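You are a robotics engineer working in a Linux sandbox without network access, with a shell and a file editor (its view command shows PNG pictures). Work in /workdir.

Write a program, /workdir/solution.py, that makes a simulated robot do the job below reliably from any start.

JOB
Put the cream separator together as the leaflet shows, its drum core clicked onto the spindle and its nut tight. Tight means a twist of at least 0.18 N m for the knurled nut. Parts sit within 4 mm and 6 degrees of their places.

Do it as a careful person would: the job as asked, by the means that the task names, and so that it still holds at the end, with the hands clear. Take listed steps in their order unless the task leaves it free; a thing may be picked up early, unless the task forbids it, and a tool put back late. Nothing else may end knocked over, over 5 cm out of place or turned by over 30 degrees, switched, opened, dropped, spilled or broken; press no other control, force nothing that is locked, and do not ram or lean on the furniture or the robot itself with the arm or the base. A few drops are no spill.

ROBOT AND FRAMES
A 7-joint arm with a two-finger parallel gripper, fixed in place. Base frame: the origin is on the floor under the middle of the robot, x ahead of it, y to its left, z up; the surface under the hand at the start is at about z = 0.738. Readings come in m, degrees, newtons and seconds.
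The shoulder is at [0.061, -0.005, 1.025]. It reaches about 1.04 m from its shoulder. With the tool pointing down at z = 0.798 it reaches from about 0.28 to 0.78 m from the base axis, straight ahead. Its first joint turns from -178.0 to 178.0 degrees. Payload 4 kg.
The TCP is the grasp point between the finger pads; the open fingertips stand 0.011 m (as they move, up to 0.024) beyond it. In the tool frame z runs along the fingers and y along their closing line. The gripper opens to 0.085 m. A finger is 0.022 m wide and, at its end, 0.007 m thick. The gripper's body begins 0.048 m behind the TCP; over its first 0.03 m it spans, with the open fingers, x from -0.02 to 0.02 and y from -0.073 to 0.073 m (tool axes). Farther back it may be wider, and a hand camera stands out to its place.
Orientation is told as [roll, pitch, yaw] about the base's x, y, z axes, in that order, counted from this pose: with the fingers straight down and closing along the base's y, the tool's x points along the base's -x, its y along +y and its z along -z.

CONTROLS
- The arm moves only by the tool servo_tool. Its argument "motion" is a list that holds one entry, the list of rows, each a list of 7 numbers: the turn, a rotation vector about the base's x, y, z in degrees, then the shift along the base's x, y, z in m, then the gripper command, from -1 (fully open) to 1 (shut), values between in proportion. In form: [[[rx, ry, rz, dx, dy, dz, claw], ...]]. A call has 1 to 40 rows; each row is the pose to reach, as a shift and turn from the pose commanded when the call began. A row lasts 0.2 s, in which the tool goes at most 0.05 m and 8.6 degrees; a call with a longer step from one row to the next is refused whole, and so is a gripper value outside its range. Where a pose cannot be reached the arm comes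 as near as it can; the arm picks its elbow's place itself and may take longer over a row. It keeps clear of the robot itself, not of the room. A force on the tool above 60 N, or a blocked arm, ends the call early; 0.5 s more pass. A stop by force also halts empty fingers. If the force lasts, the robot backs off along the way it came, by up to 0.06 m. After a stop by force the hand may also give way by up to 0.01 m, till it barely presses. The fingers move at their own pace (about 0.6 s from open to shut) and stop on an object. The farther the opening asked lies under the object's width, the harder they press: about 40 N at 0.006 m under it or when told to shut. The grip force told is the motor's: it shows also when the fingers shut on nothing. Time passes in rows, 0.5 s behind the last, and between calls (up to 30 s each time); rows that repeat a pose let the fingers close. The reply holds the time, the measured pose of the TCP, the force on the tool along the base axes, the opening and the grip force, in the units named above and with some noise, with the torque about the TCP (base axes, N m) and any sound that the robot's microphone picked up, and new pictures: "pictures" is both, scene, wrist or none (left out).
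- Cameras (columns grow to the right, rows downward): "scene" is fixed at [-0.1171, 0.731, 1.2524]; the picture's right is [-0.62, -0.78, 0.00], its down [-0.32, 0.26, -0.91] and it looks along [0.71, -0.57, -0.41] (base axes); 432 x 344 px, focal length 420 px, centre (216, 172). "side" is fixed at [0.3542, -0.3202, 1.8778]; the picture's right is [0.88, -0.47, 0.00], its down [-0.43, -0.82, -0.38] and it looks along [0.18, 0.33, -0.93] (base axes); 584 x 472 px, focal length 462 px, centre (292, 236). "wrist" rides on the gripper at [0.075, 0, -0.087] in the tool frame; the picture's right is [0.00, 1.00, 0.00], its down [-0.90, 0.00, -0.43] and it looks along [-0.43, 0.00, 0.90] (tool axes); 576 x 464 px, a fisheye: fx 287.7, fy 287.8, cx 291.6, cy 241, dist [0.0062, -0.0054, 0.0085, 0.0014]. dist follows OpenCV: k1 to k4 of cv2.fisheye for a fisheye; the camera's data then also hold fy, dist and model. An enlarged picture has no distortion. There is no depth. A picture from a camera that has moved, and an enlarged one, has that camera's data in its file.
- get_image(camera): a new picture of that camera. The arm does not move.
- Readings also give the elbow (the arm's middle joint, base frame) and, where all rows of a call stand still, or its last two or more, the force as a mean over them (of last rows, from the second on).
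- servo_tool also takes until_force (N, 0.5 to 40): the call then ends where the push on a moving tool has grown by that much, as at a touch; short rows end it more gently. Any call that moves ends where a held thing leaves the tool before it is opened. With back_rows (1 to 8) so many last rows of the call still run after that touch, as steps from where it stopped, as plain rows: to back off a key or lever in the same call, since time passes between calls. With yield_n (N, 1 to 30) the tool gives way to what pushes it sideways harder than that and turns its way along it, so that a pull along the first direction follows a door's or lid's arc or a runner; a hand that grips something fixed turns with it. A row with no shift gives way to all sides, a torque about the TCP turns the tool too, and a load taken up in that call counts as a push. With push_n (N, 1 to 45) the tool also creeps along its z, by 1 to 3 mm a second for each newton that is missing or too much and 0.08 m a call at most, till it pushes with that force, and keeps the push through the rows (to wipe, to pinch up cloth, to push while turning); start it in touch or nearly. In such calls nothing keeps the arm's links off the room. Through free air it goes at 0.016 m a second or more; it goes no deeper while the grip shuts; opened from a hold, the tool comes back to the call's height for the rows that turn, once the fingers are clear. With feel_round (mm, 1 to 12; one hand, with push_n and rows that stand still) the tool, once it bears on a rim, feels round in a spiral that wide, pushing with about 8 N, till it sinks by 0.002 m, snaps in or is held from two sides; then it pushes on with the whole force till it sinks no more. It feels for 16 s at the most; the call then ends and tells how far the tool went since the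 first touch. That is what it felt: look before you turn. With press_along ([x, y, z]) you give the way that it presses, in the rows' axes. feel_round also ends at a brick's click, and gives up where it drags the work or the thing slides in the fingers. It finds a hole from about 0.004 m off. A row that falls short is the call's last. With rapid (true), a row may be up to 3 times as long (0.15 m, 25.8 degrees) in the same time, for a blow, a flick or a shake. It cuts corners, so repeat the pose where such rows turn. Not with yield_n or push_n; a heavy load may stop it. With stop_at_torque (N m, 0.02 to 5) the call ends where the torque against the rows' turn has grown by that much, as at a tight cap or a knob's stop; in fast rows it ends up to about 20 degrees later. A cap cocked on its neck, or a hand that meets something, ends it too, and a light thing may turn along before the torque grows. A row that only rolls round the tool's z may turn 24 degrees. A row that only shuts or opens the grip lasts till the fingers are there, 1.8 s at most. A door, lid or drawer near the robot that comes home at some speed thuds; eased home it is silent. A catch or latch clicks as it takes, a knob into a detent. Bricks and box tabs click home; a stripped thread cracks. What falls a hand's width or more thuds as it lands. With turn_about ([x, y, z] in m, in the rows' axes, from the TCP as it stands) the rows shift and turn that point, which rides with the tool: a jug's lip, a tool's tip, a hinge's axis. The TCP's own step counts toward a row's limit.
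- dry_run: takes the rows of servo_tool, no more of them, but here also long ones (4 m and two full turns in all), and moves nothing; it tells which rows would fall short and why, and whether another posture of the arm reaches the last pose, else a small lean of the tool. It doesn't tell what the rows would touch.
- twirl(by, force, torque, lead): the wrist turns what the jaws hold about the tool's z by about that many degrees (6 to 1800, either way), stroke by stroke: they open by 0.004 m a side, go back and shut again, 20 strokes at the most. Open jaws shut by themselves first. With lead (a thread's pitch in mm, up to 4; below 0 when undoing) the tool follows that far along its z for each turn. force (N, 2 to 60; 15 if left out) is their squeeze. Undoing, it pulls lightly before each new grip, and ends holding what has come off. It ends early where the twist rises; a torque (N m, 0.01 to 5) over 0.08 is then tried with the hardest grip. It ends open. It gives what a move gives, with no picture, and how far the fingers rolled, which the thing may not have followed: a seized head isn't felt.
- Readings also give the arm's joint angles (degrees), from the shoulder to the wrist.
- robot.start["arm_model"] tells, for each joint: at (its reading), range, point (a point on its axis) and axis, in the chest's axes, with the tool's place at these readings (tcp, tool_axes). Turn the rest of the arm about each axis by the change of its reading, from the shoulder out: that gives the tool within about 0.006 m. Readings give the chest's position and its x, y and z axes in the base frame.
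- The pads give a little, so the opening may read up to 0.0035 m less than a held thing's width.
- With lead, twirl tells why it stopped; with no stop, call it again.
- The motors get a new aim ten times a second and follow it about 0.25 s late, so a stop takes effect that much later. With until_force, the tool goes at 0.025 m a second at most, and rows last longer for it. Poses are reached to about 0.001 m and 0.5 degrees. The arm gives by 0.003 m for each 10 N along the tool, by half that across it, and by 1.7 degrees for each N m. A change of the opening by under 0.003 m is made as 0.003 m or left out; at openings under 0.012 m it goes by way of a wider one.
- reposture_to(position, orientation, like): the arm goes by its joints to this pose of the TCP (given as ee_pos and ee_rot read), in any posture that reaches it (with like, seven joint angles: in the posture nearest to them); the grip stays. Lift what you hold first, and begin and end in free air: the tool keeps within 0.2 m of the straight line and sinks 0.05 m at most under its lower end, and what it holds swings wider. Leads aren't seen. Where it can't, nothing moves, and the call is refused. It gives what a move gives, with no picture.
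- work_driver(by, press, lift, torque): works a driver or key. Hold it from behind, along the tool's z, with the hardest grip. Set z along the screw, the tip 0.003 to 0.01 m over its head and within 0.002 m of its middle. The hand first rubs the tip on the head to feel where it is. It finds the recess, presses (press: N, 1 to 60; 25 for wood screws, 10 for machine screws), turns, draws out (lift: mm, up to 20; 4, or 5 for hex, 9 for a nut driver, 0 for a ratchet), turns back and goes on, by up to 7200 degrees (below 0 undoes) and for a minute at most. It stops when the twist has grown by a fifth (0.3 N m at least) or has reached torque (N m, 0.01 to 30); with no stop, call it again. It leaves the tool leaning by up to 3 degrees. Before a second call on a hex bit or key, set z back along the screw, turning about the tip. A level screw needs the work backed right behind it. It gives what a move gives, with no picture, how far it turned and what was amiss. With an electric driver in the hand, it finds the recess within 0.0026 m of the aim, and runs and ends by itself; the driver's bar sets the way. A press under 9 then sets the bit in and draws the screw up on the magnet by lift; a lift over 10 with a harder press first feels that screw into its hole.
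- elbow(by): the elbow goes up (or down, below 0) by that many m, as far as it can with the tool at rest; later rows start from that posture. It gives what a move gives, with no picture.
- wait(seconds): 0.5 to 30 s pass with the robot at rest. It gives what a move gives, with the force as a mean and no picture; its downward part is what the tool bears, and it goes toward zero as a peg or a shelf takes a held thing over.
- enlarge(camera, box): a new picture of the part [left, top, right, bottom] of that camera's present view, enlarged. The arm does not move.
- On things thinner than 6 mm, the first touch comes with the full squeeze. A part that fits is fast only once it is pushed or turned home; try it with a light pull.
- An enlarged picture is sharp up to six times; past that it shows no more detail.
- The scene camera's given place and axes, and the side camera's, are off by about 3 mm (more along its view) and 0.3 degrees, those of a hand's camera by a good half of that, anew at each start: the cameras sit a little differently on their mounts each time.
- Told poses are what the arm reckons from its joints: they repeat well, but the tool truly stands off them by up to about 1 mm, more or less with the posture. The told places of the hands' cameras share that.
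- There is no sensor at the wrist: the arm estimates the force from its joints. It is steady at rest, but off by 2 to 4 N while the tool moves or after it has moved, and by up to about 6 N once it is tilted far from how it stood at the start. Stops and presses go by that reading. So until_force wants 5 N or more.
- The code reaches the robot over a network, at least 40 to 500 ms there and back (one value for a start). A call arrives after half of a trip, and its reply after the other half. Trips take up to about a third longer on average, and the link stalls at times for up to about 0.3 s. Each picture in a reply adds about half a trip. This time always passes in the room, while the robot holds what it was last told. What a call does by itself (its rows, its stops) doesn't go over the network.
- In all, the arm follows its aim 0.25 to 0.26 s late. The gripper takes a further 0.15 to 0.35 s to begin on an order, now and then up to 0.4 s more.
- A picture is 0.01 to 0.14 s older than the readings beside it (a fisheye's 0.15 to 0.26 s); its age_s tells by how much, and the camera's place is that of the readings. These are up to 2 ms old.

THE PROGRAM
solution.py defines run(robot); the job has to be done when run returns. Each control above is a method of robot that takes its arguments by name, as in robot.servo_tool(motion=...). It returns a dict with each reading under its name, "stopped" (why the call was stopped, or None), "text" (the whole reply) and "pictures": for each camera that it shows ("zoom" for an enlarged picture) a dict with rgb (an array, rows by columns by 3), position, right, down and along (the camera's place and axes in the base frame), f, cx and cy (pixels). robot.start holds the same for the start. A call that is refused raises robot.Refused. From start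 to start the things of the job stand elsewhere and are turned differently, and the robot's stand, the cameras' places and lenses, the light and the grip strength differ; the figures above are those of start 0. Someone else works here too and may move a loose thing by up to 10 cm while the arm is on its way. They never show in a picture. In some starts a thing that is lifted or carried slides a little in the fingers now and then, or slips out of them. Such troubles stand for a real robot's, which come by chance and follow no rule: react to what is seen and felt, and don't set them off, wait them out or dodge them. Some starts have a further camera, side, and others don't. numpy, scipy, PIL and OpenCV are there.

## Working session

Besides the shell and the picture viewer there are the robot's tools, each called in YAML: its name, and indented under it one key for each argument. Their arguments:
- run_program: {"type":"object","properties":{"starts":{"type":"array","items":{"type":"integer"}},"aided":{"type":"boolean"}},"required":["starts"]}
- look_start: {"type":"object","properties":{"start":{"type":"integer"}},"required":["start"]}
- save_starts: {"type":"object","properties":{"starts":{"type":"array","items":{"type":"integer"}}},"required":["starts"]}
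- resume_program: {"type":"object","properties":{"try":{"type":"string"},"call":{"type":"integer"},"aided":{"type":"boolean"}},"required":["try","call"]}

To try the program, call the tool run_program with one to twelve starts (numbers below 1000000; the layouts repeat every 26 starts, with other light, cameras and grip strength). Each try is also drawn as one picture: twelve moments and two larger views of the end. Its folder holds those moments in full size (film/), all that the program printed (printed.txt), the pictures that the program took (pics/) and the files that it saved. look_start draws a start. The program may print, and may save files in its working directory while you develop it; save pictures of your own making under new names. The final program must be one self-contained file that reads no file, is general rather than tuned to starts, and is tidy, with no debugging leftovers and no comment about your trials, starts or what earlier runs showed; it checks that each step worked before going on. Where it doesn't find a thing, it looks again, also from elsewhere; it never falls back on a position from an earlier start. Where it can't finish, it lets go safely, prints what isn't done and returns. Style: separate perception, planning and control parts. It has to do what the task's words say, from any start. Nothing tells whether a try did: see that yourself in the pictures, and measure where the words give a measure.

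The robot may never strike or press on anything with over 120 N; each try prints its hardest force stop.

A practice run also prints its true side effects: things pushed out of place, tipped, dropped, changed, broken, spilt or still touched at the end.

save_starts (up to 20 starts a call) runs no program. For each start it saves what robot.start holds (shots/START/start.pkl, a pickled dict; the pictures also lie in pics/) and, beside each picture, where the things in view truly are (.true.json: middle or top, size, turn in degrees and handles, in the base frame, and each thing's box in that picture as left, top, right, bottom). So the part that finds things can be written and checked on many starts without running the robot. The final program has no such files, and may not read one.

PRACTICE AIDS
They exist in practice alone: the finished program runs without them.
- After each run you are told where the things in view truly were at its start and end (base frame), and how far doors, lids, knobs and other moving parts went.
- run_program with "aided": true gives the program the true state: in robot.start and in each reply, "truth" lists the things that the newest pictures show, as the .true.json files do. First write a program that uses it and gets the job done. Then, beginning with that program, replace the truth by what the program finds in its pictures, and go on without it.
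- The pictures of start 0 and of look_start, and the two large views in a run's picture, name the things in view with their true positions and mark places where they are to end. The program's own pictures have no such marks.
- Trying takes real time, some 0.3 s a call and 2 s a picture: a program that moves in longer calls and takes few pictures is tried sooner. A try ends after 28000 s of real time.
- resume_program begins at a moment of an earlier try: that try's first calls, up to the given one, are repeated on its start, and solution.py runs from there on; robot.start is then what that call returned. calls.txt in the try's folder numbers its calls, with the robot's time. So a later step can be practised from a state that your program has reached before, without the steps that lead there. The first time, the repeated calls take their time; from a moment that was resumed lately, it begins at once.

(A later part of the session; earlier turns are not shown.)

```bash
cd /workdir && wc -l src/*.py && cat build.sh && cat src/a_geometry.py src/b_shapes.py
```

```text
  302 src/a_geometry.py
   73 src/b_shapes.py
  216 src/c_perception.py
  336 src/d_search.py
  345 src/e_planning.py
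  131 src/g_control.py
  321 src/h_job.py
   45 src/z_debug.py
 1769 total
#!/bin/bash
# usage: build.sh [extra files appended for practice]
cd /workdir; cat src/[a-y]_*.py "$@" > solution.py; python3 -m py_compile solution.py
"""Puts the cream separator together as its leaflet shows.

The file has five parts:
  models      poses, and the shapes of the parts and of the hand
  perception  finds those shapes in the pictures of the hand camera
  planning    chooses grasps and viewpoints that are in reach and touch nothing else
  control     moves the arm and the fingers
  job         the leaflet's steps, each checked before the next begins
Lengths are in metres and angles in degrees, but for the shape tables, which are in mm.
"""
import contextlib
import copy
import functools
import itertools
from dataclasses import dataclass, replace

import cv2
import numpy as np
from scipy.spatial.transform import Rotation

# ----------------------------------------------------------------------------------------------
# Models
# ----------------------------------------------------------------------------------------------

MM = 0.001
X, Y, Z = np.eye(3)
SHOULDER = np.array([0.06, 0.0, 1.025])
TOLD_TABLE = 0.738


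def turn(axis, degrees):
    return Rotation.from_rotvec(np.radians(degrees) * np.asarray(axis, float)).as_matrix()


def unit(vectors):
    return vectors / (np.linalg.norm(vectors, axis=-1, keepdims=True) + 1e-12)


def wrap(degrees, period=360.0):
    return (degrees + period / 2) % period - period / 2


def heading_of(vector):
    return float(np.degrees(np.arctan2(vector[1], vector[0])))


def angle_between(a, b):
    return float(np.degrees(np.arctan2(np.linalg.norm(np.cross(a, b)), np.dot(a, b))))


def swing(a, b):
    """The shortest rotation that takes direction a to direction b."""
    return turn(unit(np.cross(a, b)), angle_between(a, b))


def bearing(point):
    """The direction in which a point lies, seen from the shoulder."""
    return heading_of(point - SHOULDER)


def polar(radius, degrees, height):
    return np.append(SHOULDER[:2] + radius * turn(Z, degrees)[:2, 0], height)


def level_distance(a, b):
    return float(np.hypot(a[0] - b[0], a[1] - b[1]))


class Pose:
    """A place p and axes R."""

    def __init__(self, p=(0, 0, 0), R=None):
        self.p = np.array(p, float)
        self.R = np.eye(3) if R is None else R

    def __call__(self, points):
        return np.asarray(points) @ self.R.T + self.p

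    def __mul__(self, other):
        return Pose(self(other.p), self.R @ other.R)

    def local(self, points):
        return (np.asarray(points) - self.p) @ self.R

    def inverse(self):
        return Pose(-self.p @ self.R, self.R.T)

    def shifted(self, shift):
        return Pose(self.p + shift, self.R)

    def turned(self, rotation, about):
        return Pose(about + rotation @ (self.p - about), rotation @ self.R)

    def nudged(self, step, about):
        """Turned by the rotation vector step[3:] (radians) and shifted by step[:3]."""
        return self.turned(Rotation.from_rotvec(step[3:]).as_matrix(), about).shifted(step[:3])

    def step_to(self, other):
        return np.r_[other.p - self.p, Rotation.from_matrix(other.R @ self.R.T).as_rotvec()]

    @property
    def yaw(self):
        return heading_of(self.R[:, 0])

    @property
    def tilt(self):
        return angle_between(self.R[:, 2], Z)


def line_points(a, b, spacing=2 * MM):
    """Points along a straight edge, and the edge's direction at each."""
    count = max(2, int(np.linalg.norm(b - a) / spacing))
    share = (np.arange(count)[:, None] + 0.5) / count
    return a + share * (b - a), np.tile(unit(b - a), (count, 1))


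def spokes(count):
    """Level unit vectors, evenly spread."""
    angles = np.linspace(0, 2 * np.pi, int(count), endpoint=False)
    return np.column_stack([np.cos(angles), np.sin(angles), 0 * angles])


def signed_distance(mask):
    """Each cell's distance from the mask, in cells: below zero inside."""
    return (cv2.distanceTransform(1 - mask, cv2.DIST_L2, 5)
            - cv2.distanceTransform(mask, cv2.DIST_L2, 5) + mask)


class Lathe:
    """A solid of revolution. Its section is (radius, height) in mm, listed anticlockwise.

    Its sharp corners show as rims, but for the dull ones; marks are rims that are painted on.
    """

    CELL = 0.25 * MM
    MARGIN = 20 * MM

    def __init__(self, section, marks=(), dull=(), pose=None):
        self.section = np.array(section, float) * MM
        self.pose = pose or Pose()
        before = self.section - np.roll(self.section, 1, 0)
        after = np.roll(self.section, -1, 0) - self.section
        bend = unit(before)[:, 0] * unit(after)[:, 1] - unit(before)[:, 1] * unit(after)[:, 0]
        sharp = [corner for corner, sine in zip(section, bend)
                 if sine > 0.5 and corner[0] > 0 and corner not in dull]
        self.rims = np.array([*sharp, *marks]) * MM
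        self.corner = self.section.max(0) + self.MARGIN
        cells = np.rint((self.section + [0, self.MARGIN]) / self.CELL).astype(np.int32)
        columns, rows = cells.max(0) + round(self.MARGIN / self.CELL) + 2
        filled = cv2.fillPoly(np.zeros((rows, columns), np.uint8), [cells], 1)
        self.distances = signed_distance(filled) * self.CELL

    def distance(self, points):
        """Distance from the surface, below zero inside."""
        local = self.pose.local(points)
        radius, height = np.hypot(local[..., 0], local[..., 1]), local[..., 2]
        r, h = np.minimum(radius, self.corner[0]), np.clip(height, -self.MARGIN, self.corner[1])
        rows, columns = np.rint((h + self.MARGIN) / self.CELL), np.rint(r / self.CELL)
        near = self.distances[rows.astype(int), columns.astype(int)]
        return near + np.hypot(radius - r, height - h)

    def edges(self, eye):
        """Points and directions of the rims, and of the flanks as seen from the eye."""
        eye = self.pose.local(eye)
        pieces = []
        for radius, height in self.rims:
            out = spokes(30 + 1.3 * radius / MM)
            pieces.append((radius * out + height * Z, np.cross(Z, out)))
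        for (r0, z0), (r1, z1) in zip(self.section, self.section[1:]):
            if z1 - z0 < 6 * MM:
                continue
            cosine = (r0 + (r1 - r0) * (eye[2] - z0) / (z1 - z0)) / (np.hypot(*eye[:2]) + 1e-9)
            for side in (-1, 1) if abs(cosine) < 0.9 else ():
                out = turn(Z, heading_of(eye) + side * np.degrees(np.arccos(cosine)))[:, 0]
                pieces.append(line_points(r0 * out + z0 * Z, r1 * out + z1 * Z))
        points, directions = (np.vstack(column) for column in zip(*pieces))
        return self.pose(points), directions @ self.pose.R.T

    def skin(self, spacing):
        rings = [ring for a, b in zip(self.section, np.roll(self.section, -1, 0))
                 for ring in np.linspace(a, b, int(np.linalg.norm(b - a) / spacing) + 2)[1:]]
        return self.pose(np.vstack([radius * spokes(6 + 6 * radius / spacing) + height * Z
                                    for radius, height in rings]))


class Block:
    """A box between two corners, in mm."""

    def __init__(self, low, high):
        self.low, self.high = np.minimum(low, high) * MM, np.maximum(low, high) * MM
        self.corners = np.array(list(itertools.product(*zip(self.low, self.high))))

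    def distance(self, points):
        beyond = np.maximum(self.low - points, points - self.high)
        return np.linalg.norm(np.maximum(beyond, 0), axis=-1) + np.minimum(beyond.max(-1), 0)

    def edges(self, eye):
        """The edges of the outline: those between a face that the eye sees and one it doesn't."""
        pieces = []
        for a, b in itertools.combinations(self.corners, 2):
            seen = np.where(a == self.low, eye < self.low, eye > self.high)
            if np.sum(a != b) == 1 and np.sum(seen[a == b]) == 1:
                pieces.append(line_points(a + 0.1 * (b - a), b + 0.1 * (a - b)))
        return tuple(np.vstack(column) for column in zip(*pieces))

    def skin(self, spacing):
        axes = [np.linspace(a, b, int((b - a) / spacing) + 2) for a, b in zip(self.low, self.high)]
        points = np.array(list(itertools.product(*axes)))
        return points[self.distance(points) > -1e-6]


class Wire:
    """Straight edges, each from one point to another in mm, with no body."""

    def __init__(self, lines):
        pieces = [line_points(np.array(a) * MM, np.array(b) * MM, MM) for a, b in lines]
        self.points, self.directions = (np.vstack(column) for column in zip(*pieces))

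    def distance(self, points):
        return np.ones(points.shape[:-1])

    def edges(self, eye):
        return self.points, self.directions

    def skin(self, spacing):
        return self.points


@dataclass(eq=False)
class Shape:
    """A kind of part, with its origin in the middle of its foot."""

    name: str
    solids: list
    signature: tuple = None  # height and radii, in mm, of the rims by which it is spotted
    colour: str = None
    period: float = None     # the turn after which it looks the same; None for a round part

    def __post_init__(self):
        self.points = np.vstack([solid.skin(10 * MM) for solid in self.solids])
        self.height = self.points[:, 2].max()
        self.size = np.linalg.norm(self.points - self.height / 2 * Z, axis=1).max()

    def fine_points(self):
        return np.vstack([solid.skin(2.5 * MM) for solid in self.solids])

    @property
    def radius(self):
        return self.solids[0].section[:, 0].max()

    def distance(self, points):
        return np.min([solid.distance(points) for solid in self.solids], axis=0)


@dataclass(eq=False)
class Thing:
    """A part at a pose, and how well the pictures bear that out (0 to 1)."""

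    shape: Shape
    pose: Pose
    match: float = 0.0

    @property
    def middle(self):
        return self.pose(self.shape.height / 2 * Z)

    @property
    def points(self):
        return self.pose(self.shape.points)

    @property
    def top(self):
        return self.points[:, 2].max()

    def distance(self, points):
        return self.shape.distance(self.pose.local(points))

    def hides(self, points, eye):
        """For each point, whether this thing stands between it and the eye."""
        size = self.shape.size
        ways = unit(eye - points)
        nearest = np.sum((self.middle - points) * ways, axis=1)
        close = np.linalg.norm(points + nearest[:, None] * ways - self.middle, axis=1) < size
        close &= nearest > -size
        steps = np.maximum(nearest[close, None] - size, MM) + np.arange(0, 2 * size, 1.5 * MM)
        hidden = np.zeros(len(points), bool)
        samples = points[close, None] + steps[..., None] * ways[close, None]
        hidden[close] = self.distance(samples).min(1) < -0.3 * MM
        return hidden

    def outline(self, eye, others=()):
        """The edge points that show from the eye, with their directions."""
        pieces = [solid.edges(self.pose.local(eye)) for solid in self.shape.solids]
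        points, directions = (np.vstack(column) for column in zip(*pieces))
        points, directions = self.pose(points), directions @ self.pose.R.T
        for thing in (self, *others):
            shown = ~thing.hides(points, eye)
            points, directions = points[shown], directions[shown]
        return points, directions


SPOUT_WALL = [(61.6, 6), (61.6, 0), (62, 0), (62, 6), (65.9, 6), (65.8, 32.2), (63.4, 32.2),
              (63.4, 8)]
SPOUT_TUBE = Lathe([(0, -1), (7.8, 0), (7.8, 64.4), (0, 64.4)], dull=[(7.8, 0)],
                   pose=Pose([65 * MM, 0, 18.4 * MM], turn(Y, 95.6)))

HOUSING = Shape("motor housing", [Lathe(
    [(0, 0), (71, 0), (74.7, 9.5), (71.7, 56.5), (66, 65.5), (65.9, 95), (63, 94.7), (63, 65.5),
     (11.6, 65.5), (11.6, 77), (4.5, 77), (4.5, 91.5), (2, 96.5), (0, 96.5)],
    dull=[(71, 0), (2, 96.5)])], (95, [62.5, 66]))
CORE = Shape("drum core", [Lathe(
    [(0, 0), (41, 0), (41, 7.7), (15, 7.7), (15, 26.7), (9.6, 26.7), (9.5, 90.6), (7.5, 93),
     (0, 93)], marks=[(34.5, 8), (36.4, 8), (15.1, 7.8)])], (8, [35.5]))
DISC = Shape("cone disc", [Lathe(
    [(26, 0), (33.6, 0), (17.8, 19.8), (14.9, 19.8), (14.9, 29.7), (10.6, 29.7), (10.6, 18.8)],
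    marks=[(15, 19.9)], dull=[(26, 0)])], (30, [10.5, 15]))
HOOD = Shape("drum hood", [Lathe(
    [(37, 0), (40, 0), (40, 29.9), (18.9, 58.9), (16, 58.9), (16, 68.9), (10.6, 68.9), (10.6, 57),
     (37, 28)], dull=[(37, 0)])], (69, [10.5, 16]))
NUT = Shape("knurled nut", [Lathe([(10.2, 0), (17, 0), (17, 11.7), (10.2, 11.7)])],
            (12, [10, 17]), "yellow")
MILK_SPOUT = Shape("milk spout", [Lathe(
    SPOUT_WALL + [(46.4, 8), (46.4, 20.2), (44, 20.2), (44, 6)], dull=[(61.6, 0), (44, 6)]),
    SPOUT_TUBE], (32, [63, 66]), "blue", 360)
CREAM_SPOUT = Shape("cream spout", [Lathe(
    SPOUT_WALL + [(47, 8), (35, 24.2), (32.3, 24.2), (44, 6)], dull=[(61.6, 0), (44, 6)]),
    SPOUT_TUBE], (32, [63, 66]), "yellow", 360)
CHAMBER = Shape("float chamber", [Lathe(
    [(0, 0), (62.4, 0), (62.4, 6), (65.4, 6.6), (37.9, 38.6), (37.8, 72), (35.2, 72), (35.2, 37),
     (0, 37)], marks=[(38, 38.7)], dull=[(62.4, 0)])], (72, [35, 38]))
FLOAT = Shape("orange float", [Lathe(
    [(0, 0), (27.5, 0), (29, 1.7), (29, 11.8), (7, 11.8), (7, 25.8), (0, 25.8)], dull=[(27.5, 0)])],
    (12, [29]), "red")
HOPPER = Shape("milk hopper", [Lathe(
    [(8.4, 0), (34, 0), (34, 6), (42, 6), (73.3, 30.5), (84.8, 78.2), (82.3, 78.2), (71, 31.8),
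     (41.4, 9.3), (13.4, 9.3), (13.4, 24.2), (10, 24.2), (8.3, 21.6)],
    dull=[(82.3, 78.2), (10, 24.2)])], (78, [85]))
STOPPER = Shape("red stopper", [Lathe(
    [(0, 0), (7.4, 0), (7.6, 20), (12.6, 20), (12.6, 22.9), (4.5, 22.9), (4.5, 80), (0, 80)],
    dull=[(4.5, 80)]), Block((-15.4, -5.6, 78.6), (15.4, 5.6, 97.4))], None, "red", 180)
STAND = Shape("wooden stand", [Lathe(
    [(0, 0), (24, 0), (24, 20), (9.5, 20), (9.5, 4), (0, 4)])], (20, [9.5, 24]))

FULL_OPENING = 0.085
CAMERA = Pose([0.0748, 0, -0.0878], turn(Y, -25.5) @ turn(Z, 90))


def fingertip(opening):
    """How far the fingertips stand beyond the TCP: the fingers swing forward as they shut."""
    return float(np.sqrt(0.0575 ** 2 - (opening / 2 - 0.0055) ** 2) - 0.033)


def finger_blocks(opening):
    """Pads, knuckles and links of both fingers, in the tool frame."""
    pad, tip, share = opening / 2 / MM, fingertip(opening) / MM, opening / FULL_OPENING
    crank = (62.3 - 7 * (1 - share) ** 2, -63.6 - 23.7 * share)
    spans = [(11, pad, pad + 8, tip - 38, tip), (14, pad + 1, pad + 20, tip - 50, tip - 35),
             (14, 30, crank[0], -94, crank[1])]
    for half, start, end in ((14, (pad + 25.7, tip - 51), crank),
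                             (20, (pad + 7.7, tip - 46), (13.2, -77.5))):
        spans += [(half, y - 6, y + 6, z - 6, z + 6) for y, z in np.linspace(start, end, 5)]
    return [Block((-half, side * inner, back), (half, side * outer, front))
            for half, inner, outer, back, front in spans for side in (-1, 1)]


PALM = Block((-38, -43, -140), (38, 43, -64))
WRIST_BLOCKS = [Block((38, -26, -125), (100, 26, -75)), Block((-46, -46, -310), (46, 46, -140)),
                Block((46, -48, -185), (85, 48, -140))]
PAD_EDGES = [((11, 49.2, -24), (11, 49.2, 5)), ((-11.1, 42.7, -20), (-11.1, 42.7, 5)),
             ((9.2, 43.5, 10), (9.2, 48.5, 10)), ((11, 43.5, -26.7), (11, 48.5, -26.7)),
             ((-6, 42.7, 11), (6, 42.7, 11))]
OPEN_PADS = Shape("open pads", [Wire(np.array(PAD_EDGES) * [1, side, 1]) for side in (-1, 1)])
```

```bash
cd /workdir && cat src/c_perception.py
```

```text
# ----------------------------------------------------------------------------------------------
# Perception
# ----------------------------------------------------------------------------------------------

SHIFTS, TURNS = np.eye(6)[:3], np.eye(6)[3:]


def colour_share(rgb, colour):
    """How much each colour value is of the named hue, from 0 to 1, whatever its brightness."""
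    red, green, blue = np.moveaxis(rgb / (rgb.max(-1, keepdims=True) + 8.0), -1, 0)
    if colour == "blue":
        amount = np.minimum(blue - red - 0.15, 2 * (blue - green) + 0.2)
    elif colour == "yellow":
        amount = np.minimum(np.minimum(red, green) - blue - 0.2, red - blue - 0.35)
    else:
        amount = red - np.maximum(green, blue) - 0.35
    return np.clip(amount / 0.2, 0, 1).astype(np.float32)


class Lens:
    """Maps points in a camera's own frame to pixels."""

    def __init__(self, picture):
        self.focal = np.array([picture["f"], picture.get("fy", picture["f"])])
        self.centre = np.array([picture["cx"], picture["cy"]]) - 0.5
        self.fisheye = picture["dist"] if picture.get("model") == "fisheye" else None
        self.size = np.array(picture["rgb"].shape[1::-1])

    def __call__(self, points):
        across, depth = points[..., :2], points[..., 2:]
        if self.fisheye is None:
            return self.centre + self.focal * across / np.maximum(depth, 5 * MM)
        off_axis = np.hypot(across[..., :1], across[..., 1:]) + 1e-9
        angle = np.arctan2(off_axis, depth)
        bent = angle * np.polyval([*self.fisheye[::-1], 1], angle ** 2)
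        return self.centre + self.focal * across * bent / off_axis


class View:
    """One picture of the hand camera. mount is the camera's true pose in its told frame."""

    def __init__(self, picture, opening, mount):
        left, _, right = np.linalg.svd(
            np.column_stack([picture["right"], picture["down"], picture["along"]]))
        self.told = Pose(picture["position"], left @ right)
        self.camera = self.told * mount
        self.lens = Lens(picture)
        self.rgb = picture["rgb"].astype(np.float32)
        self.tones = np.sqrt(self.rgb * 110 / np.percentile(self.rgb, 60).clip(50, 200) + 10)
        self.clear = self._clear_of_hand(opening, CAMERA * mount)
        self._fields = {}

    def _clear_of_hand(self, opening, camera):
        clear = np.ones(self.rgb.shape[:2], np.uint8)
        if self.lens.fisheye is not None:
            clear = cv2.circle(0 * clear, self.lens.centre.astype(int).tolist(),
                               int(1.08 * self.lens.focal[0]), 1, -1)
        for block in (*finger_blocks(opening), PALM):
            grown = Block(block.low / MM - 1, block.high / MM + 1)
            pixels = self.lens(camera.local(grown.corners)).astype(np.int32)
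            cv2.fillConvexPoly(clear, cv2.convexHull(pixels), 0)
        return clear

    def project(self, points):
        return self.lens(self.camera.local(points))

    def pixel_size(self, point):
        """What one pixel spans at that point."""
        across = self.camera.R[:, 0] * MM
        return MM / np.linalg.norm(self.project(point + across) - self.project(point))

    @staticmethod
    def sample(image, pixels):
        shape = pixels.shape[:-1] + image.shape[2:]
        if not pixels.size:
            return np.zeros(shape, image.dtype)
        grid = np.asarray(pixels, np.float32).reshape(len(pixels), -1, 2)
        return cv2.remap(image, grid, None, cv2.INTER_LINEAR).reshape(shape)

    def shows(self, points):
        return self.sample(self.clear, self.project(points)) > 0

    def field(self, blur):
        blur = round(2 * blur) / 2
        if blur not in self._fields:
            self._fields[blur] = edge_field(self.tones, blur) * self.clear[..., None]
        return self._fields[blur]


def edge_field(tones, blur, faint=0.5):
    """Cosine and sine of twice the gradient's angle, near zero where the gradient is faint."""
    smooth = cv2.GaussianBlur(tones, (0, 0), blur)
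    gx, gy = (cv2.Sobel(smooth, -1, *order, scale=blur * 0.3) for order in ((1, 0), (0, 1)))
    xx, yy, xy = (np.einsum("ijk,ijk->ij", a, b) for a, b in ((gx, gx), (gy, gy), (gx, gy)))
    return np.dstack([xx - yy, 2 * xy]) / (xx + yy + faint ** 2)[..., None]


def motion_rates(view, points, about):
    """How the points' pixels move with a small shift and turn: an array of (point, 2, 6)."""
    pixels = view.project(points)
    by_shift = np.stack([view.project(points + 1e-5 * axis) - pixels for axis in (X, Y, Z)], -1)
    by_shift /= 1e-5
    return np.concatenate([by_shift, np.cross((points - about)[:, None], by_shift)], -1)


class Trace:
    """A thing's outline laid over one view, and the edges that the picture has near it."""

    def __init__(self, thing, view, others=()):
        points, directions = thing.outline(view.camera.p, others)
        shown = view.shows(points)
        self.view = view
        self.points = thing.pose.local(points[shown])
        self.directions = directions[shown] @ thing.pose.R
        self.pixel = view.pixel_size(thing.middle)
        self.lay(thing)

    def lay(self, thing):
        points = thing.pose(self.points)
        self.pixels = self.view.project(points)
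        self.rates = motion_rates(self.view, points, thing.middle)
        along = unit(np.einsum("nij,nj->ni", self.rates[..., :3], self.directions @ thing.pose.R.T))
        self.normals = along[:, ::-1] * [1, -1]
        self.slopes = np.einsum("ni,nij->nj", self.normals, self.rates) * self.pixel

    def votes(self, steps, spacing):
        """For each trial step, how well the picture's edges line up with the moved outline."""
        some = slice(None, None, 1 + len(self.points) // 250)
        pixels = self.pixels[some] + np.einsum("nij,sj->sni", self.rates[some], steps)
        found = View.sample(self.view.field(max(1.0, 0.4 * spacing / self.pixel)), pixels)
        nx, ny = self.normals[some].T
        agreement = found[..., 0] * (nx * nx - ny * ny) + found[..., 1] * 2 * nx * ny
        return agreement.mean(1) * len(self.points)

    def gaps(self, span):
        """For each outline point, the way along its normal to an edge: infinite if none is near."""
        reach = int(np.ceil(span / self.pixel)) + 2
        offsets = np.arange(-reach - 3, reach + 4)
        pixels = self.pixels[:, None] + offsets[:, None] * self.normals[:, None]
        aside = 1.5 * self.normals[:, None, ::-1] * [1, -1]
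        left, mid, right = (View.sample(self.view.tones, pixels + k * aside) for k in (-1, 0, 1))
        line = (left + mid + right) / 3
        across = np.linalg.norm(line[:, 4:] + line[:, 3:-1] - line[:, 1:-3] - line[:, :-4], axis=-1)
        along = 2 * np.linalg.norm(right - left, axis=-1)[:, 3:-3]
        before, strength, after = across[:, :-2], across[:, 1:-1], across[:, 2:]
        peak = (strength >= before) & (strength > after) & (strength > np.maximum(0.7, 1.5 * along))
        places = offsets[3:-3] + 0.5 * (after - before) / (2 * strength - before - after + 1e-6)
        places = np.where(peak, places * self.pixel, np.inf)
        worth = np.sqrt(strength) * np.exp(-(places / max(span, 2 * self.pixel)) ** 2 * 2)
        return places[np.arange(len(places)), worth.argmax(1)]

    def equations(self, span):
        """Weighted linear equations for the step that brings the outline onto the edges."""
        gaps = self.gaps(span)
        near = np.isfinite(gaps)
        weights = 1 / (1 + (gaps[near] / max(0.4 * span, 0.7 * self.pixel)) ** 2)
        weights /= max(self.pixel, 0.2 * MM)
        return self.slopes[near] * weights[:, None], gaps[near] * weights

    def hits(self):
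        limit = max(0.4 * MM, 0.8 * self.pixel)
        return np.abs(self.gaps(limit)) < limit


def lay_over(thing, views, others=()):
    traces = [Trace(thing, view, others) for view in views]
    return [trace for trace in traces if len(trace.points) > 20]


def settle(thing, traces, freedoms):
    """Moves the thing, in the ways that it is free to move, until its outline lies on the edges."""
    for span in (1.2 * MM, 1.2 * MM, 0.8 * MM, 0.8 * MM, 0.5 * MM, 0.5 * MM):
        for trace in traces:
            trace.lay(thing)
        slopes, gaps = (np.concatenate(column)
                        for column in zip(*(trace.equations(span) for trace in traces)))
        slopes = slopes @ freedoms.T
        damping = freedoms @ np.diag([1 / MM] * 3 + [1 / 0.03] * 3) ** 2 @ freedoms.T
        step = np.linalg.solve(slopes.T @ slopes + damping, slopes.T @ gaps) @ freedoms
        thing = Thing(thing.shape, thing.pose.nudged(step, thing.middle))
    for trace in traces:
        trace.lay(thing)
    thing.match = float(np.concatenate([trace.hits() for trace in traces]).mean())
    return thing


def fit(guess, views, freedoms, search=(), others=(), finest=MM):
    """The pose near a guess that matches the views best.

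    search lists the motions, each as long as it may be, that are combed through first.
    """
    traces = lay_over(guess, views, others)
    if not traces:
        return Thing(guess.shape, guess.pose)
    if not len(search):
        return settle(guess, traces, freedoms)
    search = np.array(search)
    travel = np.max([np.percentile(np.abs(trace.slopes @ search.T), 90, axis=0)
                     for trace in traces], axis=0)
    spacing = finest
    while np.prod(2 * np.ceil(travel / spacing) + 1) > 10000:
        spacing *= 1.2
    halves = np.ceil(travel / spacing).astype(int).clip(1)
    cells = np.array(list(itertools.product(*(range(-half, half + 1) for half in halves))))
    search = search / halves[:, None]
    votes = sum(trace.votes(cells @ search, spacing) for trace in traces)
    fits = []
    for _ in range(3):
        cell = cells[votes.argmax()]
        start = Thing(guess.shape, guess.pose.nudged(cell @ search, guess.middle))
        fits.append(fit(start, views, freedoms, search, others, spacing / 2) if spacing > 1.5 * MM
                    else settle(start, traces, freedoms))
        votes[np.abs(cells - cell).max(1) < 2] = -np.inf
    return fit(max(fits, key=lambda thing: thing.match), views, freedoms, others=others)
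```

```bash
cd /workdir && cat src/d_search.py
```

```text
class Chart:
    """Wide views merged into maps of the work area as seen from above."""

    CELL = 1.5 * MM
    ORIGIN = np.array([-0.3, -0.8])
    SIZE = (1200, 960)

    def __init__(self, views):
        self.views = views
        self._rims = {}

    @classmethod
    def cells(cls, points):
        return (np.asarray(points)[..., :2] - cls.ORIGIN) / cls.CELL

    @classmethod
    def read(cls, image, points):
        """A map's values under the points."""
        cells = np.clip(np.rint(cls.cells(points))[..., ::-1], 0, np.array(cls.SIZE) - 1)
        return image[tuple(np.moveaxis(cells.astype(int), -1, 0))]

    @classmethod
    def disc(cls, radius):
        return cv2.getStructuringElement(cv2.MORPH_ELLIPSE, (2 * round(radius / cls.CELL) + 1,) * 2)

    def layers(self, height):
        """Each view redrawn onto the level at that height: its window, pixels and weights."""
        for view in self.views:
            middle = (self.cells(view.camera.p) // 8).astype(int)[::-1]
            low, high = (np.clip(8 * (middle + half), 0, self.SIZE) for half in (-40, 40))
            rows, columns = np.mgrid[low[0]:high[0]:8, low[1]:high[1]:8] + 3.5
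            points = np.dstack([columns * self.CELL + self.ORIGIN[0],
                                rows * self.CELL + self.ORIGIN[1], 0 * rows + height])
            steepness = unit(view.camera.p - points)[..., 2:] ** 4
            coarse = np.dstack([view.project(points), steepness]).astype(np.float32)
            fine = cv2.resize(coarse, None, fx=8, fy=8)
            weights = fine[..., 2] * View.sample(view.clear, fine[..., :2])
            yield view, np.s_[low[0]:high[0], low[1]:high[1]], fine[..., :2], weights

    def merged(self, height, measure, depth):
        total, weight = np.zeros((*self.SIZE, depth), np.float32), np.zeros(self.SIZE, np.float32)
        for view, window, pixels, weights in self.layers(height):
            total[window] += np.atleast_3d(measure(view, pixels)) * weights[..., None]
            weight[window] += weights
        return total / (weight[..., None] + 0.3)

    def colour(self, height, colour):
        return self.merged(
            height, lambda view, at: View.sample(colour_share(view.rgb, colour), at), 1)[..., 0]

    @classmethod
    def ring(cls, radii):
        """A filter that takes the mean along circles of these radii, and each cell's angle."""
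        half = int(max(radii) / cls.CELL) + 3
        rows, columns = np.mgrid[-half:half + 1, -half:half + 1]
        ring = sum(np.exp(-(np.hypot(rows, columns) - radius / cls.CELL) ** 2) / radius
                   for radius in radii)
        return ring / ring.sum(), np.arctan2(rows, columns)

    def circles(self, height, radii):
        """How well circles of these radii round each cell lie on edges."""
        if height not in self._rims:
            self._rims[height] = self.merged(
                height, lambda view, at: edge_field(View.sample(view.tones, at), 0.6, 1.0), 2)
        ring, angle = self.ring(radii)
        return sum(cv2.filter2D(self._rims[height][..., k], -1, ring * wave(2 * angle))
                   for k, wave in enumerate((np.cos, np.sin)))

    def red_circles(self, height, radii):
        """How well circles of these radii round each cell lie on thin red lines."""
        redness = self.merged(
            height, lambda view, at: View.sample(view.tones, at) @ [1, -1, 0], 1)[..., 0]
        lines = cv2.GaussianBlur(redness, (0, 0), 0.8) - cv2.GaussianBlur(redness, (0, 0), 2.5)
        lines, aside = np.tanh(lines / 0.1), 5.5 * MM
        inner, on, outer = (cv2.filter2D(lines, -1, self.ring(radii + step)[0])
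                            for step in (-aside, 0, aside))
        return np.minimum(on, -2 * np.maximum(inner, outer)).clip(0, 0.6)

    def bare(self, table):
        """Where the table top itself shows: there, and only there, two views share its grain."""
        grains = []
        for view, window, pixels, weights in self.layers(table):
            grey = np.log(View.sample(view.tones, pixels).sum(-1) + 1)
            grain = cv2.GaussianBlur(grey, (0, 0), 0.8)
            grain -= cv2.medianBlur(cv2.medianBlur(grain, 5), 5)
            grains.append(np.zeros(self.SIZE, np.float32))
            grains[-1][window] = np.tanh(grain / 0.008) * (weights > 0.1)
        bare = np.zeros(self.SIZE, np.uint8)
        for a, b in itertools.combinations(grains, 2):
            bare |= cv2.blur(a * b, (15, 15)) > 0.31
        return bare

    def table_top(self, table, things):
        """Where the table is bare, or covered by one of the things."""
        top = self.bare(table)
        for thing in things:
            cv2.fillConvexPoly(top, cv2.convexHull(self.cells(thing.points).astype(np.int32)), 1)
        _, labels, stats, _ = cv2.connectedComponentsWithStats(cv2.dilate(top, self.disc(3 * MM)))
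        top[stats[labels, cv2.CC_STAT_AREA] * self.CELL ** 2 < 0.01] = 0
        for operation in (cv2.MORPH_CLOSE, cv2.MORPH_OPEN):
            top = cv2.morphologyEx(top, operation, self.disc(15 * MM))
        return top

    @classmethod
    def beyond(cls, top):
        """What isn't table top and lies past the table's near edge: anything may stand there."""
        fan = dict(center=tuple(cls.cells(SHOULDER)), maxRadius=900)
        rays = cv2.warpPolar(top, (900, 2000), flags=cv2.WARP_FILL_OUTLIERS, **fan)
        past = cv2.warpPolar(np.maximum.accumulate(rays, axis=1), cls.SIZE[::-1],
                             flags=cv2.WARP_FILL_OUTLIERS | cv2.WARP_INVERSE_MAP, **fan)
        return cv2.morphologyEx(past & ~top, cv2.MORPH_OPEN, cls.disc(15 * MM))

    def peaks(self, scores, count):
        """The best places of a map, and their scores."""
        scores = scores.copy()
        for _ in range(count):
            _, score, _, cell = cv2.minMaxLoc(scores)
            yield self.ORIGIN + np.array(cell) * self.CELL, score
            cv2.circle(scores, cell, 10, -1, -1)


def best_views(views, point, count=3):
    showing = [view for view in views if view.shows(point[None])[0]]
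    return sorted(showing, key=lambda view: np.linalg.norm(view.camera.p - point))[:count]


def colour_at(views, points, colour):
    """The share of that colour at the points, as a mean over the views that show each."""
    shown = np.array([view.shows(points) for view in views])
    shares = [colour_share(View.sample(view.rgb, view.project(points)), colour) for view in views]
    return np.sum(shares * shown, axis=0) / np.maximum(shown.sum(0), 1)


def swept(pose, probes):
    """The probes, turned about the pose's axis degree by degree."""
    return np.array([pose(probes @ turn(Z, angle).T) for angle in range(360)])


def patch_middle(values, width):
    """The angle at which a patch of that many degrees stands out most from what lies beside it."""
    apart = np.abs(wrap(np.arange(360)[:, None] - np.arange(360))) - width / 2
    contrast = -np.sign(apart) * np.clip(1 - np.abs(apart) / 12, 0, 1) @ values / 12
    return np.argmax(contrast), contrast.max()


def face_housing(view, housing):
    """Turns the housing's x axis to the middle of its dark label."""
    probes = np.array([(74.1, 0, 21), (73.5, 0, 32.5), (72.6, 0, 46.5)]) * MM
    points = swept(housing.pose, probes)
    facing = unit(points - housing.pose.p)[..., :2] @ unit((view.camera.p - housing.pose.p)[:2])
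    darkness = -np.log(View.sample(view.rgb, view.project(points))[..., 0] + 10)
    darkness -= np.percentile(darkness[facing > 0.3], 15)
    angle, contrast = patch_middle((darkness * (facing > 0.3)).mean(1), 80)
    return Thing(HOUSING, housing.pose * Pose(R=turn(Z, angle)), contrast)


def aim_tube(views, spout):
    """Turns a spout's x axis to its tube."""
    points = swept(spout.pose, SPOUT_TUBE.pose(np.arange(15, 60, 5)[:, None] * MM * Z))
    angle, _ = patch_middle(colour_at(views, points, spout.shape.colour).mean(1), 10)
    return Thing(spout.shape, spout.pose * Pose(R=turn(Z, angle)))


def colouring(thing, views):
    """How much of a thing shows its own colour; 1 for things that have none."""
    if thing.shape.colour is None or not views:
        return 1.0
    around = (thing.shape.points[::3, None] + 1.2 * MM * np.vstack([np.eye(3), -np.eye(3)])[None]
              - MM * Z).reshape(-1, 3)
    inside = around[thing.shape.distance(around) < -0.4 * MM]
    return float(colour_at(views, thing.pose(inside), thing.shape.colour).mean())


def on_table(thing, table):
    """The same thing, raised or lowered until it rests on the table."""
    return Thing(thing.shape, thing.pose.shifted((table - thing.points[:, 2].min()) * Z))


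def fit_on_table(guess, views, reach, others=()):
    """Fits a thing that rests on the table: it can only shift and turn on it."""
    search = list(SHIFTS[:2] * reach)
    if guess.shape.period is None and guess.pose.tilt < 1:
        return fit(guess, views, SHIFTS[:2], search, others)
    freedoms = np.vstack([SHIFTS[:2], TURNS[2]])
    if SPOUT_TUBE in guess.shape.solids:
        guess = aim_tube(views, fit(guess, views, SHIFTS[:2], search, others))
        return fit(guess, views, freedoms, [TURNS[2] * 0.04], others)
    yaws = range(0, 180, 30) if guess.pose.tilt < 1 else [0]
    return max((fit(Thing(guess.shape, guess.pose.turned(turn(Z, yaw), guess.middle)), views,
                    freedoms, [*search, TURNS[2] * 0.25], others) for yaw in yaws),
               key=lambda thing: thing.match)


def spot_housing(views, table):
    """Finds the motor housing; its foot tells the table's height."""
    chart, (height, radii), fits = Chart(views), HOUSING.signature, []
    for level in table + np.arange(-12, 13, 6) * MM:
        for place, _ in chart.peaks(chart.circles(level + height * MM, np.array(radii) * MM), 2):
            guess = Thing(HOUSING, Pose([*place, level]))
            showing = best_views(views, guess.middle)
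            if len(showing) > 1:
                fits.append(fit(guess, showing, SHIFTS, SHIFTS * 4 * MM, finest=1.5 * MM))
    return max(fits, key=lambda thing: thing.match, default=None)


def stopper_guesses(chart, table):
    """Red patches at the height of a standing stopper's handle, and of a lying one's."""
    handle = 88 * MM * Z
    for attitude, yaws in ((np.eye(3), range(0, 180, 20)), (turn(X, 93), range(0, 360, 10))):
        level = on_table(Thing(STOPPER, Pose(R=attitude)), table).pose(handle)[2]
        red = chart.colour(level, "red")
        patches = cv2.GaussianBlur(red, (0, 0), 3.5) - cv2.GaussianBlur(red, (0, 0), 12)
        for place, score in chart.peaks(patches, 8):
            middle = np.append(place, level)
            views = best_views(chart.views, middle)
            things = [Thing(STOPPER, Pose(middle, turn(Z, yaw) @ attitude) * Pose(-handle))
                      for yaw in yaws]
            if score > 0.12:
                yield max(things, key=lambda thing: colouring(thing, views)), min(score, 0.3)


def guesses(shape, chart, table):
    if shape is STOPPER:
        yield from stopper_guesses(chart, table)
        return
    height, radii = shape.signature
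    circles = chart.red_circles if shape is CORE else chart.circles
    for place, score in chart.peaks(circles(table + height * MM, np.array(radii) * MM), 8):
        if score > 0.1:
            yield Thing(shape, Pose([*place, table])), score


def overlaps(thing, others):
    return any(level_distance(thing.middle, other.middle) < 0.7 * other.shape.radius
               or np.mean(other.distance(thing.points) < -2 * MM) > 0.05 for other in others)


def spot(shape, chart, table, known):
    """The things of that shape on the table apart from the known ones, the likeliest first."""
    found = []
    for guess, score in guesses(shape, chart, table):
        views = best_views(chart.views, guess.middle)
        if views and not overlaps(guess, known):
            thing = fit_on_table(guess, views, 3 * MM, known)
            thing.match = (thing.match + score) / 2 * min(1.0, 2 * colouring(thing, views))
            found.append(thing)
    return sorted(found, key=lambda thing: -thing.match)


def take_stock(chart, table, shapes, fixed):
    """Finds as many of the shapes on the table as it can. The plainest to see go first, so that
    their rims aren't taken for those of the others."""
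    found = []
    for shape in (HOPPER, MILK_SPOUT, CREAM_SPOUT, CHAMBER, FLOAT, HOOD, STAND, DISC, NUT, CORE,
                  STOPPER):
        for thing in spot(shape, chart, table, fixed + found) if shape in shapes else ():
            missing = shapes.count(shape) - [other.shape for other in found].count(shape)
            if missing and thing.match > 0.28 and not overlaps(thing, found):
                found.append(thing)
    return found


def fit_again(thing, view, others):
    """Fits a resting thing once more in a close view: it keeps its height and its tilt."""
    if thing.shape.period is None and thing.pose.tilt < 10:
        return fit(thing, [view], SHIFTS[:2], SHIFTS[:2] * 5 * MM, others)
    freedoms = np.vstack([SHIFTS[:2], TURNS[2]])
    return fit(thing, [view], freedoms, freedoms * [[5 * MM], [5 * MM], [0.08]], others)


def swivel(thing, axis, through):
    """A thing's turn about an axis through a point, as a motion."""
    return np.r_[np.cross(axis, thing.middle - through), axis]


def fit_in_hand(guess, hand, view):
    """Fits a held thing. Between the pads it can slide two ways and pivot; it rolls but little."""
    pinch, closing = hand(0.016 * Z), hand.R[:, 1]
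    pivot = swivel(guess, closing, pinch)
    roll = swivel(guess, unit(np.cross(closing, guess.pose.R[:, 2])), pinch)
    freedoms = np.eye(6) if guess.shape.period == 360 else np.vstack([SHIFTS, pivot, roll])
    along_x, _, along_z = hand.R.T @ SHIFTS
    search = np.array([along_x * 3 * MM, along_z * 4 * MM, pivot * 0.06])
    thing = fit(guess, [view], freedoms, [*search, roll * 0.03], finest=0.9 * MM)
    if thing.match < 0.7:
        wider = fit(guess, [view], freedoms, search * [[4], [4], [7]])
        wider = fit(wider, [view], freedoms, [*search / 2, roll * 0.05], finest=0.9 * MM)
        thing = max(thing, wider, key=lambda thing: thing.match)
    return thing


def fit_freely(guess, views, others):
    """Fits a thing that may be shifted, tilted and turned a little."""
    thing = fit(guess, views, np.eye(6), SHIFTS * 5 * MM, others)
    if thing.match < 0.7:
        tilted = fit(guess, views, np.eye(6), [*SHIFTS * 5 * MM, *TURNS[:2] * 0.1], others)
        thing = max(thing, tilted, key=lambda thing: thing.match)
    if SPOUT_TUBE in guess.shape.solids:
        return fit(aim_tube(views, thing), views, np.eye(6), [TURNS[2] * 0.04], others)
    if guess.shape.period:
        return fit(thing, views, np.eye(6), [TURNS[2] * np.pi / 2], others)
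    return thing


def calibrate(housing, views, pad_view):
    """How the camera sits on its mount, and where the housing stands.

    views show the housing, which is fixed, from several sides; pad_view shows the open fingers.
    """
    rows = [np.hstack([np.diag([1 / 0.002] * 3 + [1 / 0.003] * 3), np.zeros((6, 3))])]
    values = [np.zeros(6)]

    def note(view, seen, known=None):
        point = view.camera.local(seen)
        sight = view.told.R @ unit(point)
        weight = (np.eye(3) - 0.6 * np.outer(sight, sight)) / (0.3 * MM)
        by_turn = view.told.R @ np.cross(np.eye(3), point).T
        rows.append(weight @ np.hstack([view.told.R, by_turn, -np.eye(3) * (known is None)]))
        values.append(weight @ ((0 if known is None else known) - view.told(point)))

    hand = pad_view.told * CAMERA.inverse()
    pad_view.clear[:] = 1
    search = pad_view.told.R.T @ SHIFTS * np.array([[5], [5], [10]]) * MM
    pads = fit(Thing(OPEN_PADS, hand), [pad_view], SHIFTS, search, finest=0.6 * MM)
    if pads.match > 0.7:
        note(pad_view, pads.pose.p, hand.p)
    rim = HOUSING.signature[0] * MM * Z
    sightings = [fit(housing, [view], SHIFTS, SHIFTS * 7 * MM) for view in views]
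    seen = [(view, thing) for view, thing in zip(views, sightings) if thing.match > 0.35]
    for view, thing in seen:
        note(view, thing.pose(rim))
    solution = np.linalg.lstsq(np.vstack(rows), np.concatenate(values), rcond=None)[0]
    mount = Pose().nudged(solution[:6], np.zeros(3))
    return mount, Thing(HOUSING, Pose(solution[6:] - rim), len(seen) / len(views))
```

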